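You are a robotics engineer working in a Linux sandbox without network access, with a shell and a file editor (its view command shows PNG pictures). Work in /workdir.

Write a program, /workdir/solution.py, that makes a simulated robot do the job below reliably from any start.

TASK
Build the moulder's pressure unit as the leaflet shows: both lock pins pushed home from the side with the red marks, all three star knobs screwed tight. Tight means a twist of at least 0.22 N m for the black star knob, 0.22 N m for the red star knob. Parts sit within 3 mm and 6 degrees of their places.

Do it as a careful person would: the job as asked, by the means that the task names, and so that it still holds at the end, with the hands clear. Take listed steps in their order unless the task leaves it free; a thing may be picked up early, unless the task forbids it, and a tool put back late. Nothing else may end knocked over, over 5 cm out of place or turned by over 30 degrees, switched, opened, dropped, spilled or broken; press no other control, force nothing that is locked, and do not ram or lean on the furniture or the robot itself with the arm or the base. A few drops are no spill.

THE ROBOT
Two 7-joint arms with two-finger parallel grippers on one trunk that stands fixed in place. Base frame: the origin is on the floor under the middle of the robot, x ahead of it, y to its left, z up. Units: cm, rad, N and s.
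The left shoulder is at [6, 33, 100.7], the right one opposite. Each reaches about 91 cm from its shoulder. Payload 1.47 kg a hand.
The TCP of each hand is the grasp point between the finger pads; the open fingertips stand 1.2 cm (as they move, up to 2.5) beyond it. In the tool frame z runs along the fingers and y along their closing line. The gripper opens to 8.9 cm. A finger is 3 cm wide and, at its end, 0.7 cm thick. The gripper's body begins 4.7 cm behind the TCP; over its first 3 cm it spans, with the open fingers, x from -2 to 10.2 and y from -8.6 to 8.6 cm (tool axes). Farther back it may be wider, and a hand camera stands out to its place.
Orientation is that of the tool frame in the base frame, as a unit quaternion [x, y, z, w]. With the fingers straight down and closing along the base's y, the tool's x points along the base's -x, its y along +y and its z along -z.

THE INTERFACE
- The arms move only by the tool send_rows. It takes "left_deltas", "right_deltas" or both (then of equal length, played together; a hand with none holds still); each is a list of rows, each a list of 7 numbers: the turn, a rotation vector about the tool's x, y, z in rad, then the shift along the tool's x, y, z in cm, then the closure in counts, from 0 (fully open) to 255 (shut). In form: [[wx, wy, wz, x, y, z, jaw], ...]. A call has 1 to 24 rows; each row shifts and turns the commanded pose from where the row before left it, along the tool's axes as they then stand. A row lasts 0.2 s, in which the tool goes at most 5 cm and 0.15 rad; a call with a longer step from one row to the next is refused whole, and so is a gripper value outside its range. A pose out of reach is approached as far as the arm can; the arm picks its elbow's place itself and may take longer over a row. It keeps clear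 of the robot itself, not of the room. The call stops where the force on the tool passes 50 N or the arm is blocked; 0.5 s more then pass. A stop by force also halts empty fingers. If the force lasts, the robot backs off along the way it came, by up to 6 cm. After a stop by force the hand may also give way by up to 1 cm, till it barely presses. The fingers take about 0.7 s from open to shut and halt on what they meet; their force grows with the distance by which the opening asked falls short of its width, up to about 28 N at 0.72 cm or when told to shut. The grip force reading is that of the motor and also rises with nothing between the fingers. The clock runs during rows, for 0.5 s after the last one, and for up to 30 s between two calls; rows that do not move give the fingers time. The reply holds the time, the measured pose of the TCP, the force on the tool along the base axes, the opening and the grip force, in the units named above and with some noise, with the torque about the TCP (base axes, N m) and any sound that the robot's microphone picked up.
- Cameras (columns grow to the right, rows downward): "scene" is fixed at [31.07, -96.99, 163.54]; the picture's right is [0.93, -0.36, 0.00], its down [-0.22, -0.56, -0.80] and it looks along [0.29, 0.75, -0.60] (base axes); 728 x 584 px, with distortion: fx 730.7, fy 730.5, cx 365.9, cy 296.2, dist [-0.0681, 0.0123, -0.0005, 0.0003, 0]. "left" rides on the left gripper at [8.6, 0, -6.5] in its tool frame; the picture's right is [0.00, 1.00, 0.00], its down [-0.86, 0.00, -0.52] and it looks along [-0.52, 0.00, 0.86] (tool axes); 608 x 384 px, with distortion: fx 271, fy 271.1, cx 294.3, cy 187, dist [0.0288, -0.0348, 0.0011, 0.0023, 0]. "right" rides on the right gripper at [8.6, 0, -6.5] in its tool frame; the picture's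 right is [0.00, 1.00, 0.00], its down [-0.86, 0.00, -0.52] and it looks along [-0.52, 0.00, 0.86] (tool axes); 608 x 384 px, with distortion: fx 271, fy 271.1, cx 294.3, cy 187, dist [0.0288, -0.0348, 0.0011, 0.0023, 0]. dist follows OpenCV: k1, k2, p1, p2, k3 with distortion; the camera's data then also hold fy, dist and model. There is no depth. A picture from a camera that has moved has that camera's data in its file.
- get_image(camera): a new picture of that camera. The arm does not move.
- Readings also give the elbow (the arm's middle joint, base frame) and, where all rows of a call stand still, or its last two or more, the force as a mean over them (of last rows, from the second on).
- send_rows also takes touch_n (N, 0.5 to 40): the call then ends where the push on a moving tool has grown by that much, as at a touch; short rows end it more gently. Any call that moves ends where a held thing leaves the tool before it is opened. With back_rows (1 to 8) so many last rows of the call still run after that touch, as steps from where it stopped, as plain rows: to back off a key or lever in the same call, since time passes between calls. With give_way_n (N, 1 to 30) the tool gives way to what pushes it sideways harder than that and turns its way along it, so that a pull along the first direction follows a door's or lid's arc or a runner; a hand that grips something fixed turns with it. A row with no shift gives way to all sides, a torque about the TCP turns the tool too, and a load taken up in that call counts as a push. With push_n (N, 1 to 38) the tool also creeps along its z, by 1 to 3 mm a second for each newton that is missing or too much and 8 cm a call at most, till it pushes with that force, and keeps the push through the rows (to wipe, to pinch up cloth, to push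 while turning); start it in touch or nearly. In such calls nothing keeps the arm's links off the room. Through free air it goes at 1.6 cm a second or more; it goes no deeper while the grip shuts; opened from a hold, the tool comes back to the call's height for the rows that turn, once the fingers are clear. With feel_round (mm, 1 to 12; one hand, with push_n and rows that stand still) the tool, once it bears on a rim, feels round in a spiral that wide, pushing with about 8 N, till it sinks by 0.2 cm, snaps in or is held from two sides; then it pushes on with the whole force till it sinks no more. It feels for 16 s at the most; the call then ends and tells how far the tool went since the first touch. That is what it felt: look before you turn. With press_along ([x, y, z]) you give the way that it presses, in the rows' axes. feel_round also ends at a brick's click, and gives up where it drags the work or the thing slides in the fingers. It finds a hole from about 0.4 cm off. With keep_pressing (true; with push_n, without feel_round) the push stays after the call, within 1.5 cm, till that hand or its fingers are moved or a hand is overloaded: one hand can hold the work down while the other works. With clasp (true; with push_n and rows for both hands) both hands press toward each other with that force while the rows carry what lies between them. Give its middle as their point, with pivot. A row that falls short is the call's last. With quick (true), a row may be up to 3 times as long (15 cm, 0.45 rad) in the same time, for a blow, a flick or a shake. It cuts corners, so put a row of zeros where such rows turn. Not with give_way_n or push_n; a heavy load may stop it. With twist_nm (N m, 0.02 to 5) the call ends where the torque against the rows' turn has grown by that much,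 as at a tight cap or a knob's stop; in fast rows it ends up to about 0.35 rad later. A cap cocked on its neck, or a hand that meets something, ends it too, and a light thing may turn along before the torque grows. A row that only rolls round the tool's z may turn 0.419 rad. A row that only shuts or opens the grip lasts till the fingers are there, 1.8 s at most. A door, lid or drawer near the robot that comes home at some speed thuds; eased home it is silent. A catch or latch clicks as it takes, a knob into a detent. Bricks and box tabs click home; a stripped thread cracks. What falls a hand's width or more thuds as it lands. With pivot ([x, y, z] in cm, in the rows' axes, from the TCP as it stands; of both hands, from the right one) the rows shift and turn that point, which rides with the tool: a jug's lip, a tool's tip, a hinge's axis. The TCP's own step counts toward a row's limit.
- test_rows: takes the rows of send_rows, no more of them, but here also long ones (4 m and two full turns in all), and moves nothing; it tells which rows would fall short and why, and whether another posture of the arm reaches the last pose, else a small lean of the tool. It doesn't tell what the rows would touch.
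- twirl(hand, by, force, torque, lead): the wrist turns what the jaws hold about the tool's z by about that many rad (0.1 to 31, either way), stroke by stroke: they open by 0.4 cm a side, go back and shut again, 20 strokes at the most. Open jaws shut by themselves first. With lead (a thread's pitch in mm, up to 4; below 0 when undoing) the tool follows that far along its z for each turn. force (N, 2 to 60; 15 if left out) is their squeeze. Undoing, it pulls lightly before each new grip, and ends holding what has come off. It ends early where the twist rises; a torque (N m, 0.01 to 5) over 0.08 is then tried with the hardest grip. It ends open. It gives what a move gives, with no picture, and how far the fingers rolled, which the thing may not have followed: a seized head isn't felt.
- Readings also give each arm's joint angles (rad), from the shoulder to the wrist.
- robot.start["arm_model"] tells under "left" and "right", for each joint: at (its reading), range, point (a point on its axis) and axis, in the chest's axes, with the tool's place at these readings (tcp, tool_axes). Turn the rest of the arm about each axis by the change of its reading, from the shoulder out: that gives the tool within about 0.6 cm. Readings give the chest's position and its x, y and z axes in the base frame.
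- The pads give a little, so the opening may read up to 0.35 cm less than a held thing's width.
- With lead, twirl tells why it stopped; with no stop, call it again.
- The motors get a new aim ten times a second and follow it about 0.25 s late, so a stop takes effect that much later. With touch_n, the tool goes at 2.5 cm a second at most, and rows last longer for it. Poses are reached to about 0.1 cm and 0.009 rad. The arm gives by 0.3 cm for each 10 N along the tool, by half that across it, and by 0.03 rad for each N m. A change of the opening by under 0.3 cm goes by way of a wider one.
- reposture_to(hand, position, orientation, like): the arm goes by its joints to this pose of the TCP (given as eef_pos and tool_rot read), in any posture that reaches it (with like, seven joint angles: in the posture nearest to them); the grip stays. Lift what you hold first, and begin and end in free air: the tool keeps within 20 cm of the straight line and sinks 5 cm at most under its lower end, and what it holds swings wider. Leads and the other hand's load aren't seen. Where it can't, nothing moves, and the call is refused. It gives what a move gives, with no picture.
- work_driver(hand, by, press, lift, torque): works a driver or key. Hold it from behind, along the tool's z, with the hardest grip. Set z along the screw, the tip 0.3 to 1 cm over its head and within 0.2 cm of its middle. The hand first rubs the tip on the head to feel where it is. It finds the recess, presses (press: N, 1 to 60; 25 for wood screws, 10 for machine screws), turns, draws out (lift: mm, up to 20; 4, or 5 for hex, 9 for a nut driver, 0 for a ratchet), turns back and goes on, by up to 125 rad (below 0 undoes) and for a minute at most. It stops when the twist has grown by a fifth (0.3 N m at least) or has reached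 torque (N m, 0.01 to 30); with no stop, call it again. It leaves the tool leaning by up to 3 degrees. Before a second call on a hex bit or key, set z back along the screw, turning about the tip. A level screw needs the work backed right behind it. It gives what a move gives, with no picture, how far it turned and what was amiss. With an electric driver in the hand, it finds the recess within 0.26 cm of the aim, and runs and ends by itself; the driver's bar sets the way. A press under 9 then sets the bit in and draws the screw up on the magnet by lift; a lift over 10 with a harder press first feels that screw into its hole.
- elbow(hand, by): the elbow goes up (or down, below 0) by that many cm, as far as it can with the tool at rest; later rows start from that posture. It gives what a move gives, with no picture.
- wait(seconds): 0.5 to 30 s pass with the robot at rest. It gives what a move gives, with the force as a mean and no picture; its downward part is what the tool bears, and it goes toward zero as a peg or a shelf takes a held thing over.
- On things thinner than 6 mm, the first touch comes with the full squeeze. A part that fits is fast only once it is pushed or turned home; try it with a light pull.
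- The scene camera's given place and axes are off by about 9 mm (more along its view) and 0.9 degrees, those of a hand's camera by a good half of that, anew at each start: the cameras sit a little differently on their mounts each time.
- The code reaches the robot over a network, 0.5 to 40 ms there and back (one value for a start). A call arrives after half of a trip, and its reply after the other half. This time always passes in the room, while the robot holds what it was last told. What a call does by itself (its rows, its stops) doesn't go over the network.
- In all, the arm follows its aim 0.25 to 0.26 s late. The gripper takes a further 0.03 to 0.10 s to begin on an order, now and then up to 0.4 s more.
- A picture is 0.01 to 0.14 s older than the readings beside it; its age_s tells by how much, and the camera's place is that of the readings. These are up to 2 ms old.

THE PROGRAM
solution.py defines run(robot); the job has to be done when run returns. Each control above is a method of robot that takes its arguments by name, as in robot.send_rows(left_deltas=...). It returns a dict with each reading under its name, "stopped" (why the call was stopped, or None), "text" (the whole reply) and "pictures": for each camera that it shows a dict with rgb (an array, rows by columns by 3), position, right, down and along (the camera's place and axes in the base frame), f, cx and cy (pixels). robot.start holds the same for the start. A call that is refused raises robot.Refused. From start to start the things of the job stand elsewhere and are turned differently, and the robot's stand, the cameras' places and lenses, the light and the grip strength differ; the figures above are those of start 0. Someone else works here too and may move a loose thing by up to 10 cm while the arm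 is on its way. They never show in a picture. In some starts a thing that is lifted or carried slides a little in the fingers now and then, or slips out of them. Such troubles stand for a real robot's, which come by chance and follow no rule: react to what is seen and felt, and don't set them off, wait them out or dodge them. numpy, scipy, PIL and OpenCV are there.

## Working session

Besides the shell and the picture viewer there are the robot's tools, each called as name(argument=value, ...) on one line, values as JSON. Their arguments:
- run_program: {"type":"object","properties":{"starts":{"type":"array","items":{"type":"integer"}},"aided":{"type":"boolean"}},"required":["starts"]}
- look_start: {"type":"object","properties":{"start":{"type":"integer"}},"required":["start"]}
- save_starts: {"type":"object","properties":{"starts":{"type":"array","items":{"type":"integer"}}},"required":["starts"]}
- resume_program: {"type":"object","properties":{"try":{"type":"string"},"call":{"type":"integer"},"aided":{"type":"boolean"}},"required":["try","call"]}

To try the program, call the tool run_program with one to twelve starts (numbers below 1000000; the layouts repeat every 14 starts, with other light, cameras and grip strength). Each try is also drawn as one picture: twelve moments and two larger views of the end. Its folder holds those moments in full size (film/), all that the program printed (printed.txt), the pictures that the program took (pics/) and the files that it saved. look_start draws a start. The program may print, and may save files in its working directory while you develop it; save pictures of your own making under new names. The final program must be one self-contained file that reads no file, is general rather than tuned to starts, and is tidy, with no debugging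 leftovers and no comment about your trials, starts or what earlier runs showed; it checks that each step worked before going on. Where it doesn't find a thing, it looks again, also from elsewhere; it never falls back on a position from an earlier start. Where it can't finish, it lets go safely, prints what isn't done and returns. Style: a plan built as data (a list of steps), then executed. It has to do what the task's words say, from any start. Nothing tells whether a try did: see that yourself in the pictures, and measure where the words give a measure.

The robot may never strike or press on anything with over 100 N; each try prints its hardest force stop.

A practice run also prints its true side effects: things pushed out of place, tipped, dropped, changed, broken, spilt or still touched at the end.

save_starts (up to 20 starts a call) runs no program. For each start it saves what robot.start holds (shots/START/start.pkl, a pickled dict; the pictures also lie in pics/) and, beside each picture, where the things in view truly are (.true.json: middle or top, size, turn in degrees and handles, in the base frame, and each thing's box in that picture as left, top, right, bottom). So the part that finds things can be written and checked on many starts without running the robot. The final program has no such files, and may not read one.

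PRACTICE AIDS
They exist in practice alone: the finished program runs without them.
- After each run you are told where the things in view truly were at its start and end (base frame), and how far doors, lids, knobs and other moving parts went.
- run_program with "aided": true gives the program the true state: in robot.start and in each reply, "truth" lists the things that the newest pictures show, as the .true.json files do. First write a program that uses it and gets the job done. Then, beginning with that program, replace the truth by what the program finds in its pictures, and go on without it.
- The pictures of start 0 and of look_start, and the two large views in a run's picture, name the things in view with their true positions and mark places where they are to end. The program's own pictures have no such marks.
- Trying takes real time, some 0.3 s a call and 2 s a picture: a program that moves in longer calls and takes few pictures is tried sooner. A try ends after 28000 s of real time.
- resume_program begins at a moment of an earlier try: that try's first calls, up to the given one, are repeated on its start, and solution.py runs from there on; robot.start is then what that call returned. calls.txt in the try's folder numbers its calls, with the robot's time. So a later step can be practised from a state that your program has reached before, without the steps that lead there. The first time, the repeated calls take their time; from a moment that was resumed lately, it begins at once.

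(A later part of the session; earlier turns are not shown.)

```bash
cd /workdir && ls && wc -l src/*.py solution.py
```

```text
build.py
pics
runs
shots
solution.py
src
start0
tmp
   105 src/a_geom.py
   135 src/b_shape.py
   163 src/c_parts.py
   221 src/d_arm.py
   277 src/e_vision.py
   216 src/f_scene.py
   284 src/g_planner.py
   394 src/h_job.py
  1879 solution.py
  3674 total
```

```bash
cd /workdir && cat src/a_geom.py src/b_shape.py src/c_parts.py
```

```text
import functools
import itertools
from dataclasses import dataclass, field

import cv2
import numpy as np
from scipy import ndimage
from scipy.spatial.transform import Rotation

# ---------------------------------------------------------------- geometry

X, Y, Z = np.eye(3)


def unit(v):
    v = np.asarray(v, float)
    return v / np.maximum(np.linalg.norm(v, axis=-1, keepdims=True), 1e-12)


def pose(position=(0, 0, 0), rotation=None):
    T = np.eye(4)
    T[:3, 3] = position
    if rotation is not None:
        T[:3, :3] = rotation
    return T


def shift(x=0.0, y=0.0, z=0.0):
    return pose((x, y, z))


def rotation(vector):
    return Rotation.from_rotvec(vector).as_matrix()


def turn(axis, degrees):
    return pose(rotation=rotation(unit(axis) * np.radians(degrees)))


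def rotation_vector(R):
    return Rotation.from_matrix(R).as_rotvec()


def inverse(T):
    out = np.zeros_like(T)
    out[..., :3, :3] = np.swapaxes(T[..., :3, :3], -1, -2)
    out[..., :3, 3] = -np.einsum("...ij,...j->...i", out[..., :3, :3], T[..., :3, 3])
    out[..., 3, 3] = 1
    return out


def apply(T, points):
    return np.asarray(points, float) @ T[:3, :3].T + T[:3, 3]


def apply_each(poses, points):
    return points @ poses[:, :3, :3].transpose(0, 2, 1) + poses[:, None, :3, 3]


def moved(T, offset):
    return pose(offset) @ T


def nudge(step):
    """The pose of a small step: a rotation vector, then a shift."""
    return pose(step[3:], rotation(step[:3]))


def step_of(T):
    return np.r_[rotation_vector(T[:3, :3]), T[:3, 3]]


def frame(position, z, y):
    """The pose with the given z axis whose y axis is nearest to y."""
    z = unit(z)
    x = unit(np.cross(y, z))
    return pose(position, np.column_stack([x, np.cross(z, x), z]))


def angle_between(a, b):
    return np.degrees(np.arccos(np.clip(np.sum(unit(a) * unit(b), axis=-1), -1, 1)))


def heading(degrees):
    return np.array([np.cos(np.radians(degrees)), np.sin(np.radians(degrees)), 0.0])


def yaw_of(T):
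    return np.degrees(np.arctan2(T[1, 0], T[0, 0]))


def gap(A, B):
    """Distance (cm) and angle (degrees) between two poses."""
    step = step_of(inverse(A) @ B)
    return np.linalg.norm(step[3:]), np.degrees(np.linalg.norm(step[:3]))


def blend(A, B, share):
    R = A[:3, :3] @ rotation(share * rotation_vector(A[:3, :3].T @ B[:3, :3]))
    return pose(A[:3, 3] + share * (B[:3, 3] - A[:3, 3]), R)


def skew(v):
    return np.cross(np.eye(3), v)


# ---------------------------------------------------------------- shapes


class Shape:
    """A rigid thing made of boxes and upright cylinders, with the edges that a picture shows of it."""

    def __init__(self, spacing=0.4):
        self.spacing = spacing
        self.centres, self.halves = np.zeros((0, 3)), np.zeros((0, 3))
        self.round = np.zeros(0, bool)
        self.colours, self.brush = [], None
        self.edge_points, self.edge_ways = np.zeros((0, 3)), np.zeros((0, 3))
        self.edge_trust = np.zeros(0)
        self.barrels = []

    def count(self, length):
        return max(2, int(length / self.spacing + 0.513))

    def paint(self, colour):
        self.brush = colour
        return self

    def solid(self, size, z0, z1, at=(0, 0), is_round=False):
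        self.centres = np.vstack([self.centres, [*at, (z0 + z1) / 2]])
        self.halves = np.vstack([self.halves, [size[0] / 2, size[1] / 2, (z1 - z0) / 2]])
        self.round = np.append(self.round, is_round)
        self.colours.append(self.brush)
        self.low, self.high = (self.centres - self.halves).min(0), (self.centres + self.halves).max(0)
        self.middle, self.radius = (self.low + self.high) / 2, np.linalg.norm(self.high - self.low) / 2
        return self

    def edge(self, points, ways, trust):
        if trust:
            self.edge_points = np.vstack([self.edge_points, points])
            self.edge_ways = np.vstack([self.edge_ways, np.broadcast_to(unit(ways), points.shape)])
            self.edge_trust = np.r_[self.edge_trust, np.full(len(points), trust)]
        return self

    def line(self, a, b, trust=1.0):
        a, b = np.array(a, float), np.array(b, float)
        n = self.count(np.linalg.norm(b - a))
        return self.edge(a + np.outer((np.arange(n) + 1) / (n + 1), b - a), b - a, trust)

    def outline(self, size, z, at=(0, 0), trust=1.0):
        corners = np.array([[1, 1], [-1, 1], [-1, -1], [1, -1]]) * np.array(size) / 2 + at
        for a, b in zip(corners, np.roll(corners, 1, axis=0)):
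            self.line([*a, z], [*b, z], trust)
        return self

    def ring(self, diameter, z, at=(0, 0), trust=1.0, lobes=0, depth=0.0):
        n = max(16, self.count(np.pi * diameter)) if not lobes else 8 * lobes

        def point(a):
            radius = diameter / 2 - depth * (1 - np.cos(lobes * a)) / 2
            return np.column_stack([at[0] + radius * np.cos(a), at[1] + radius * np.sin(a), np.full(n, z)])

        angles = np.arange(n) * 2 * np.pi / n
        return self.edge(point(angles), point(angles + 0.01) - point(angles - 0.01), trust)

    def box(self, size, z0, z1, at=(0, 0), trust=(0.5, 1.0, 1.0)):
        """trust: how clearly its lower, upright and upper edges show."""
        self.solid(size, z0, z1, at)
        self.outline(size, z0, at, trust[0]).outline(size, z1, at, trust[2])
        for signs in itertools.product((-0.5, 0.5), repeat=2):
            corner = np.array(at) + np.array(signs) * size
            self.line([*corner, z0], [*corner, z1], trust[1])
        return self

    def cylinder(self, diameter, z0, z1, at=(0, 0), trust=(0.5, 1.0, 1.0)):
        self.solid((diameter, diameter), z0, z1, at, True)
        self.ring(diameter, z0, at, trust[0]).ring(diameter, z1, at, trust[2])
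        if trust[1]:
            self.barrels.append((np.array(at, float), diameter / 2, z0, z1, trust[1]))
        return self

    def edges_from(self, eye):
        """Points, ways and trust of all edges, with the outlines of round solids as seen from eye."""
        points, ways, trust = [self.edge_points], [self.edge_ways], [self.edge_trust]
        for at, radius, z0, z1, weight in self.barrels:
            offset = eye[:2] - at
            distance = np.linalg.norm(offset)
            if distance > 1.05 * radius:
                n = self.count(z1 - z0)
                heights = z0 + (z1 - z0) * (np.arange(n) + 1) / (n + 1)
                for side in (-1, 1):
                    a = np.arctan2(offset[1], offset[0]) + side * np.arccos(radius / distance)
                    points.append(np.column_stack([np.tile(at + radius * np.array([np.cos(a), np.sin(a)]), (n, 1)), heights]))
                    ways.append(np.tile(Z, (n, 1)))
                    trust.append(np.full(n, weight))
        return np.vstack(points), np.vstack(ways), np.concatenate(trust)

    def entry(self, eye, targets, grow=0.0):
        """For each solid and each ray from eye (0) to a target (1): where the ray enters, or infinity."""
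        ray = (targets - eye)[None]
        ray = np.where(np.abs(ray) < 1e-9, 1e-9, ray)
        start = (eye - self.centres)[:, None]
        half = np.maximum(self.halves + grow, 1e-3)[:, None]
        a, b = (-half - start) / ray, (half - start) / ray
        near, far = np.minimum(a, b).max(-1), np.maximum(a, b).min(-1)
        if self.round.any():
            flat, base = ray[..., :2], start[self.round][..., :2]
            aa, bb = (flat ** 2).sum(-1), (flat * base).sum(-1)
            square = bb ** 2 - aa * ((base ** 2).sum(-1) - half[self.round][..., 0] ** 2)
            root = np.sqrt(np.maximum(square, 0))
            near[self.round] = np.where(square > 0, np.maximum(near[self.round], (-bb - root) / aa), np.inf)
            far[self.round] = np.minimum(far[self.round], (root - bb) / aa)
        return np.where((near < far) & (near > 0), near, np.inf)

    def hides(self, eye, targets, grow=0.0):
        return (self.entry(eye, targets, grow) < 1).any(0)

    def distance(self, points):
        """Signed distance of points (..., 3) from the shape."""
        nearest = np.full(points.shape[:-1], np.inf)
        for centre, half, is_round in zip(self.centres, self.halves, self.round):
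            d = np.abs(points - centre)
            if is_round:
                d = np.stack([np.hypot(d[..., 0], d[..., 1]) - half[0], d[..., 2] - half[2]], -1)
            else:
                d = d - half
            nearest = np.minimum(nearest, np.sqrt((np.maximum(d, 0) ** 2).sum(-1)) + np.minimum(d.max(-1), 0))
        return nearest

    def skin(self, spacing):
        """Points all over the shape's surface."""
        found = []
        for centre, half, is_round in zip(self.centres, self.halves, self.round):
            grid = np.stack(np.meshgrid(*[np.linspace(-1, 1, int(2 * h / spacing) + 2) for h in half]), -1).reshape(-1, 3)
            grid = grid[np.abs(grid).max(1) == 1]
            if is_round:
                grid[:, :2] = unit(grid[:, :2]) * np.abs(grid[:, :2]).max(1, keepdims=True)
            found.append(centre + grid * half)
        found = np.vstack(found)
        return found[self.distance(found) > -0.02]

# ---------------------------------------------------------------- the parts (cm, origin under their middle)

TABLE_TOP, BOARD_TOP = 74.0, 75.0
BED_TOP, SOCKET_TOP, SOCKET_FACE, SOCKET_X, PIN_HEIGHT = 1.3, 4.0, 1.75, 10.0, 2.65
DOWEL_X, DOWEL_Y, DOWEL_TOP = 5.95, 4.5, 2.8
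SHOULDER, UPRIGHT_TOP = 7.5, 10.5
PLATE_HEIGHT, BOSS_TOP, PLATE_TOP = 2.9, 3.55, 8.4
PIN_HEAD, PIN_LENGTH = 1.23, 5.4
SLEEVE_LENGTH, BAR_THICKNESS, WASHER_THICKNESS = 2.28, 1.0, 0.5
KNOB_HUB, KNOB_TOP, KNOB_LEAD_IN, KNOB_THREAD, PITCH = 1.35, 2.6, 0.75, 0.75, 0.125
UPRIGHT_STANDS, PIN_CRADLES, WASHER_PEGS = ((19, -10), (25.5, -10)), ((31.5, -8), (36.5, -8)), ((20, 11), (26.5, 11))


def board_shape():
    s = Shape(1.5).paint("blue").box((80, 33), -1, 0, trust=(0, 0, 1))
    for spot in UPRIGHT_STANDS:
        s.solid((3.0, 3.8), 0, 1.0, spot)
    for spot in PIN_CRADLES:
        s.solid((1.3, 3.0), 0, 1.2, spot)
    for spot in WASHER_PEGS:
        s.solid((1.6, 1.6), 0, 0.7, spot, True).solid((0.6, 0.6), 0, 1.3, spot, True)
    for x in (-6.0, 6.0):
        s.solid((0.8, 4.0), 0, 1.0, (x, 12))
    return s


def pad_shape():
    return Shape(0.5).paint("beige").box((9.97, 15.05), 0, 1.48, trust=(0, 0, 1.5))


def bed_shape():
    s = pad_shape().paint("grey").solid((24, 14.97), 0, BED_TOP)
    for side in (-1, 1):
        corners = [(5 * side, -7.485), (12 * side, -7.485), (12 * side, 7.485), (5 * side, 7.485)]
        for a, b in zip(corners, corners[1:]):
            s.line((*a, BED_TOP), (*b, BED_TOP), 0.4)
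        s.paint("red").box((3.42, 1.79), 1.0, 1.34, (9.52 * side, -6.14), (0, 0, 1.5))
        s.paint(None).box((2.69, 2 * SOCKET_FACE), BED_TOP, SOCKET_TOP, (SOCKET_X * side, 0), (0.3, 0.5, 0.5))
        for y in (-DOWEL_Y, DOWEL_Y):
            s.cylinder(0.68, BED_TOP, DOWEL_TOP, (DOWEL_X * side, y), (0, 0.5, 0))
    return s


def upright_shape():
    s = Shape().paint("steel").cylinder(0.8, SHOULDER, UPRIGHT_TOP, trust=(0, 0.7, 0.3))
    return s.paint("slate").box((1.8, 2.6), 0, SHOULDER, trust=(0.3, 1, 1))


def pin_shape():
    s = Shape(0.25).paint("orange").cylinder(1.4, 0, PIN_HEAD, trust=(1, 1, 1))
    return s.paint("steel").cylinder(0.56, PIN_HEAD, PIN_LENGTH - 0.1, trust=(0, 0.7, 0.3))


def guide_shape():
    s = Shape().paint("green").box((1.6, 13), 0, 2.18)
    for y, z in itertools.product((-DOWEL_Y, DOWEL_Y), (0, 2.18)):
        s.ring(0.82, z, (0, y))
    return s


def plate_shape():
    s = Shape().paint("white").box((13.6, 11), 0.66, 1.75, trust=(1, 1, 1)).box((10.3, 11), 0, 0.66, trust=(0.5, 0.5, 0))
    s.paint(None).cylinder(4.5, 1.7, 1.84, trust=(0, 0, 1)).cylinder(2.37, 1.75, BOSS_TOP, trust=(0, 0.7, 0.5))
    return s.cylinder(0.75, BOSS_TOP, PLATE_TOP, trust=(0, 0.7, 0.3))


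def sleeve_shape():
    s = Shape(0.25).paint("brass").cylinder(1.8, 0, SLEEVE_LENGTH, trust=(0.8, 1, 0.8))
    return s.ring(0.84, 0, trust=0.5).ring(0.84, SLEEVE_LENGTH, trust=0.5)


def bar_shape():
    s = Shape(0.5).paint("silver").box((24, 3.23), 0, BAR_THICKNESS)
    for x, z in itertools.product((-SOCKET_X, 0, SOCKET_X), (0, BAR_THICKNESS)):
        s.ring(0.88, z, (x, 0))
    return s


def washer_shape():
    return Shape(0.25).paint("white").cylinder(2.6, 0, WASHER_THICKNESS).ring(0.87, 0).ring(0.87, WASHER_THICKNESS)


def knob_shape(colour):
    s = Shape(0.25).paint(colour).solid((3.4, 3.4), KNOB_HUB, KNOB_TOP, is_round=True)
    for lobe in range(7):
        s.cylinder(0.9, KNOB_HUB, KNOB_TOP, 1.69 * heading(lobe * 360 / 7)[:2], (0, 0.5, 0))
    s.ring(4.3, KNOB_TOP, lobes=7, depth=0.42).ring(4.3, KNOB_HUB, trust=0.6, lobes=7, depth=0.42)
    s.cylinder(2.0, 0, KNOB_HUB, trust=(0.7, 0.7, 0)).ring(1.3, 0, trust=1.5)
    return s.paint("steel").cylinder(1.6, KNOB_TOP - 0.1, 2.75, trust=(0, 0, 1.5))


@dataclass(eq=False)
class Kind:
    """A kind of thing.

    rests: the ways it can lie, the handiest first, as (tilt, lift above the ground, yaws till it looks alike).
    alike: the turns after which it serves the same. holders: its poses in the board's holders.
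    spins: turns about its axis to try when its edges are matched.
    """
    name: str
    shape: Shape
    count: int
    rests: list
    alike: np.ndarray
    holders: tuple = ()
    spins: tuple = (0,)

    def __post_init__(self):
        self.colour = self.shape.colours[0]
        self.skin = self.shape.skin(0.6 if self.shape.radius < 20 else 4.0)
        self.round = len(self.alike) > 4

    def nearest_like(self, T, other):
        """Of the poses that serve as well as T, the one nearest to the other."""
        poses = T @ self.alike
        best = poses[np.einsum("nij,ij->n", poses[:, :3, :3], other[:3, :3]).argmax()]
        return frame(best[:3, 3], best[:3, 2], other[:3, 1]) if self.round else best

    def misfit(self, T, other):
        """How far apart (cm, degrees) two poses of it are in effect."""
        middle = pose(self.shape.middle * Z)
        return gap(self.nearest_like(T, other) @ middle, other @ middle)

    def lying(self, rest):
        """Its pose at rest on the ground, over the origin."""
        tilt, lift, _ = rest
        return moved(tilt, -apply(tilt, self.shape.centres[0]) * [1, 1, 0] + (lift - apply(tilt, self.skin)[:, 2].min()) * Z)


def turns(count):
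    return np.array([turn(Z, 360 * k / count) for k in range(count)])


FLAT, OVER = np.eye(4), turn(Y, 180)
KNOB_RESTS = [(FLAT, 0, 1), (turn(Y, 51), 0.15, 360), (turn(Y, 90), 0, 360), (OVER, 0, 1)]
BOARD = Kind("board", board_shape(), 1, [(FLAT, 0, 180)], turns(1))
PAD = Kind("pad", pad_shape(), 1, [(FLAT, 0, 180)], turns(2))
BED = Kind("bed", bed_shape(), 1, [(FLAT, 0, 360)], turns(1))
UPRIGHT = Kind("upright", upright_shape(), 2, [(FLAT, 0, 180), (turn(Y, 90), 0, 360), (turn(X, 90), 0, 360)], turns(2),
               tuple(shift(*spot) for spot in UPRIGHT_STANDS))
PIN = Kind("lock pin", pin_shape(), 2, [(turn(Y, 96), 0, 360), (FLAT, 0, 1)], turns(24),
           tuple(shift(x, y - 3.27, 1.3) @ turn(X, -90) for x, y in PIN_CRADLES))
GUIDE = Kind("side guide", guide_shape(), 2, [(FLAT, 0, 180), (turn(Y, 90), 0, 180)], turns(2))
PLATE = Kind("pressure plate", plate_shape(), 1, [(FLAT, 0, 180)], turns(2))
SLEEVE = Kind("gap sleeve", sleeve_shape(), 1, [(FLAT, 0, 1), (turn(Y, 90), 0, 180)],
              np.vstack([turns(24), turns(24) @ shift(z=SLEEVE_LENGTH) @ OVER]))
BAR = Kind("bridge bar", bar_shape(), 1, [(FLAT, 0, 180)], turns(2), (shift(0, 12, 1.0),))
WASHER = Kind("washer", washer_shape(), 2, [(FLAT, 0, 1)], turns(24), tuple(shift(*spot, 0.7) for spot in WASHER_PEGS))
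BLACK_KNOB = Kind("black star knob", knob_shape("black"), 2, KNOB_RESTS, turns(24), spins=(0, 17, 34))
RED_KNOB = Kind("red star knob", knob_shape("red"), 1, KNOB_RESTS, turns(24), spins=(0, 17, 34))
PARTS = (PLATE, BAR, GUIDE, UPRIGHT, PIN, RED_KNOB, BLACK_KNOB, WASHER, SLEEVE)


@dataclass(eq=False)
class Seat:
    """A place for a kind of part on a host: it goes in by depth along a way, and is let go so far short of home."""
    kind: Kind
    host: Kind
    home: np.ndarray
    depth: float
    short: float = 0.0
    way: np.ndarray = field(default_factory=lambda: -Z)
```

```bash
cd /workdir && cat src/d_arm.py
```

```text
# ---------------------------------------------------------------- arms

FULL_OPENING = 8.9
SHUT = 255


class Trouble(Exception):
    """A step did not go as meant."""


def tip_reach(opening):
    """How far the fingertips stand beyond the TCP."""
    return np.sqrt(5.5 ** 2 - (np.minimum(opening, FULL_OPENING) / 2 - 0.9) ** 2) - 3.0


def jaw_for(opening):
    return float(np.interp(opening, [0, 0.57, 1.18, 2.61, 4.67, 6.78, FULL_OPENING], [SHUT, 240, 220, 180, 120, 60, 0]))


def finger_shape(opening):
    """The fingers and their links, in the tool's frame."""
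    s, tip, half = Shape(), tip_reach(opening), opening / 2
    knee_y, knee_z = np.interp(opening, [0, FULL_OPENING], [6.1, 8.7]), np.interp(opening, [0, FULL_OPENING], [-4.9, -7.8])
    spans = [(3.0, half, half + 0.75, tip), (3.0, half, half + 1.6, tip - 1.7)]
    for share in (0.33, 0.66, 1.0):
        spans.append((3.6, half, half + 1.6 + share * (knee_y - half - 1.6), tip - 3.6 + share * (knee_z - tip + 4.6)))
    for (width, inner, outer, end), side in itertools.product(spans, (-1, 1)):
        s.solid((width, outer - inner), end - 3.5, end, (0, side * (inner + outer) / 2))
    return s


def housing_shape():
    """The gripper's body with its camera, and the wrist, in the tool's frame."""
    s = Shape().solid((4.0, 10.2), -7.7, -4.7).solid((7.4, 10.2), -11, -7.7).solid((2.3, 3.8), -13.6, -9.4, (-4.55, 0))
    s.solid((3.9, 6.0), -10, -4.7, (8.45, 0)).solid((4.0, 3.0), -13, -8.5, (5.5, 0))
    return s.solid((9, 9), -24, -11, is_round=True).solid((13, 13), -36, -24, is_round=True)


def leaning(position, towards, tilt):
    """A tool pose with the camera towards a heading and the fingers leaning that way from straight down."""
    a = np.radians(tilt)
    return frame(position, np.sin(a) * heading(towards) - np.cos(a) * Z, heading(towards - 90))


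class Link:
    """The robot together with its latest readings."""

    def __init__(self, robot):
        self.robot = robot
        self.readings = dict(robot.start)

    def call(self, control, **arguments):
        try:
            reply = getattr(self.robot, control)(**arguments)
        except self.robot.Refused as refusal:
            raise Trouble(f"{control} was refused: {refusal}") from refusal
        self.readings.update(reply)
        return reply


class Arm:
    def __init__(self, link, side):
        self.link, self.side = link, side
        self.sign = 1 if side == "left" else -1
        model, chest = link.readings["arm_model"][side], np.array(link.readings["chest position"])
        self.zero = np.array(model["at"])
        self.low, self.high = (np.array(model["range"]) + [0.12, -0.12]).T
        self.low[3] = 0.55
        self.points, self.axes = np.array(model["point"]) + chest, unit(model["axis"])
        self.home = pose(np.array(model["tcp"]) + chest, Rotation.from_matrix(np.array(model["tool_axes"]).T).as_matrix())
        self.shoulder = self.points[0]
        self.span = np.linalg.norm(self.forward(self.low)[1][0, 5] - self.shoulder)
        wrist = apply(inverse(self.home), self.points[5])
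        self.wrist_aside, self.wrist_back = np.hypot(*wrist[:2]), -wrist[2]
        self.aim = self.tool
        self.jaw = jaw_for(self.opening)
        self.camera = Body(None, CAMERA, self)
        self.board_colours = []
        self.held, self.held_width = None, 0.0
        self.rest = leaning((42, 44 * self.sign, 104), 0, 10)

    def reading(self, name):
        return np.array(self.link.readings[f"{self.side}_{name}"], float)

    @property
    def tool(self):
        return pose(self.reading("eef_pos"), Rotation.from_quat(self.reading("tool_rot")).as_matrix())

    @property
    def opening(self):
        return float(self.reading("opening"))

    @property
    def joints(self):
        return self.reading("joint angles")

    def pose_in(self, view=None):
        return view.tool if view is not None and view.arm is self else self.tool

    def bearing(self, position):
        return np.degrees(np.arctan2(position[1] - self.shoulder[1], position[0] - self.shoulder[0]))

    def spare_reach(self, tools):
        """How much farther the arm could stretch at each tool pose."""
        x, y, z = np.einsum("nij,ni->jn", tools[:, :3, :3], self.shoulder - tools[:, :3, 3])
        return self.span - np.hypot(np.hypot(x, y) - self.wrist_aside, z + self.wrist_back)

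    def forward(self, joints):
        """Tool poses, and the points and axes of the joints, for rows of joint angles."""
        change = np.atleast_2d(joints) - self.zero
        T = np.tile(np.eye(4), (len(change), 1, 1))
        points, axes = np.empty((2, len(change), 7, 3))
        for j, (point, axis) in enumerate(zip(self.points, self.axes)):
            points[:, j], axes[:, j] = T[:, :3, :3] @ point + T[:, :3, 3], T[:, :3, :3] @ axis
            K, angle = skew(axis), change[:, j, None, None]
            T[:, :3, :3] = T[:, :3, :3] @ (np.eye(3) + np.sin(angle) * K + (1 - np.cos(angle)) * K @ K)
            T[:, :3, 3] = points[:, j] - T[:, :3, :3] @ point
        return T @ self.home, points, axes

    def elbow_up(self, tools):
        """Rough joint angles for tool poses."""
        wrist = tools[:, :3, 3] - 12 * tools[:, :3, 2] - self.shoulder
        joints = np.tile([0, 0.4, 0, 1.4, 0, 1.3, 0], (len(tools), 1))
        joints[:, 0] = np.arctan2(wrist[:, 1], wrist[:, 0]) * self.axes[0, 2]
        T, _, axes = self.forward(joints)
        swing = unit(np.cross(tools[:, :3, 2], T[:, :3, 2])) * np.radians(angle_between(tools[:, :3, 2], T[:, :3, 2]))[:, None]
        wanted = Rotation.from_rotvec(swing).apply(tools[:, :3, 0])
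        joints[:, 6] = np.arctan2((np.cross(T[:, :3, 0], wanted) * axes[:, 6]).sum(1), (T[:, :3, 0] * wanted).sum(1))
        return joints

    def solve(self, tools, like=None):
        """Joint angles for tool poses, like the given ones or with the elbow up; and whether each pose is reached."""
        tools = np.reshape(tools, (-1, 4, 4))
        joints = self.elbow_up(tools) if like is None else np.tile(like, (len(tools), 1))
        miss, busy = np.zeros(len(tools)), np.arange(len(tools))
        for _ in range(30):
            joints = np.clip(joints, self.low, self.high)
            T, points, axes = self.forward(joints[busy])
            error = np.hstack([20 * rotation_vector(tools[busy, :3, :3] @ T[:, :3, :3].transpose(0, 2, 1)),
                               tools[busy, :3, 3] - T[:, :3, 3]])
            J = np.concatenate([20 * axes, np.cross(axes, T[:, None, :3, 3] - points)], 2)
            urge = (J @ error[..., None])[..., 0]
            J[((joints[busy] <= self.low) & (urge < 0)) | ((joints[busy] >= self.high) & (urge > 0))] = 0
            step = (J @ np.linalg.solve(J.transpose(0, 2, 1) @ J + 3 * np.eye(6), error[..., None]))[..., 0]
            joints[busy] += step / np.maximum(1, np.abs(step).max(1, keepdims=True) / 0.4)
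            miss[busy] = np.linalg.norm(error, axis=1)
            busy = busy[miss[busy] > 0.02]
            if not len(busy):
                break
        return np.clip(joints, self.low, self.high), miss < 0.05

    def send(self, steps, **options):
        """Play rows made of these steps; returns why the robot stopped early, or None."""
        for first in range(0, len(steps), 24):
            batch = steps[first:first + 24]
            reply = self.link.call("send_rows", **{f"{self.side}_deltas": [[*map(float, step), self.jaw] for step in batch]}, **options)
            for step in batch:
                self.aim = self.aim @ nudge(step)
            if reply["stopped"] or gap(self.aim, self.tool)[0] > 1.5:
                self.aim = self.tool
                return reply["stopped"] or "the hand fell short"
        return None

    def follow(self, *targets, pace=3.0, **options):
        """Go along straight lines through the targets, by pace cm a row."""
        steps, here = [], self.aim
        for target in targets:
            distance, angle = gap(here, target)
            count = int(max(1, np.ceil(distance / pace), np.ceil(angle / 7.5)))
            way = [blend(here, target, k / count) for k in range(count + 1)]
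            steps += [step_of(inverse(a) @ b) for a, b in zip(way, way[1:])]
            here = target
        return self.send(steps, **options)

    def move(self, *targets, **options):
        stopped = self.follow(*targets, **options)
        if stopped:
            raise Trouble(f"the {self.side} hand was stopped: {stopped}")

    def creep(self, *targets, pace=0.5, touch=6.0):
        """Go gently through the targets, making up for the joints' lag; returns whether the hand met something."""
        lag = self.aim @ inverse(self.tool)
        return self.follow(*[lag @ target for target in targets], pace=pace, touch_n=touch) is not None

    def press(self, way, force, **options):
        """Push along a way in the room with a force."""
        self.send([np.zeros(6)] * 3, push_n=force, press_along=(way @ self.tool[:3, :3]).tolist(), **options)
        self.aim = self.tool

    def roll(self, angle, pace, advance=0.0, **options):
        """Turn about the tool's z and advance along it; returns why the robot stopped early, or None."""
        count = int(np.ceil(abs(angle) / pace))
        return self.send([np.array([0, 0, angle, 0, 0, advance]) / count] * count, **options)

    def roll_back(self, target):
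        """Go to a pose that differs from the present one by less than a turn backward about the tool's z."""
        angle = (np.radians(yaw_of(inverse(self.aim) @ target)) - 0.3) % (2 * np.pi) - 2 * np.pi + 0.3
        self.roll(angle, 0.4)
        self.move(target)

    def twist(self):
        """The torque about the vertical on the hand at rest."""
        self.link.call("wait", seconds=0.5)
        return self.reading("moment")[2]

    def swing(self, target, joints):
        """Go by the joints to the target, in the given posture."""
        reply = self.link.call("reposture_to", hand=self.side, position=target[:3, 3].tolist(), like=joints.tolist(),
                               orientation=Rotation.from_matrix(target[:3, :3]).as_quat().tolist())
        self.aim = self.tool if reply["stopped"] else target
        if reply["stopped"] or gap(self.tool, target)[0] > 1.5:
            raise Trouble(f"the {self.side} arm did not get through: {reply['stopped']}")

    def set_opening(self, opening):
        if self.jaw != jaw_for(opening):
            self.jaw = jaw_for(opening)
            self.send([np.zeros(6)])

    def look(self):
        self.link.call("wait", seconds=0.5)
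        return View(self.link.call("get_image", camera=self.side)["pictures"][self.side], self)
```

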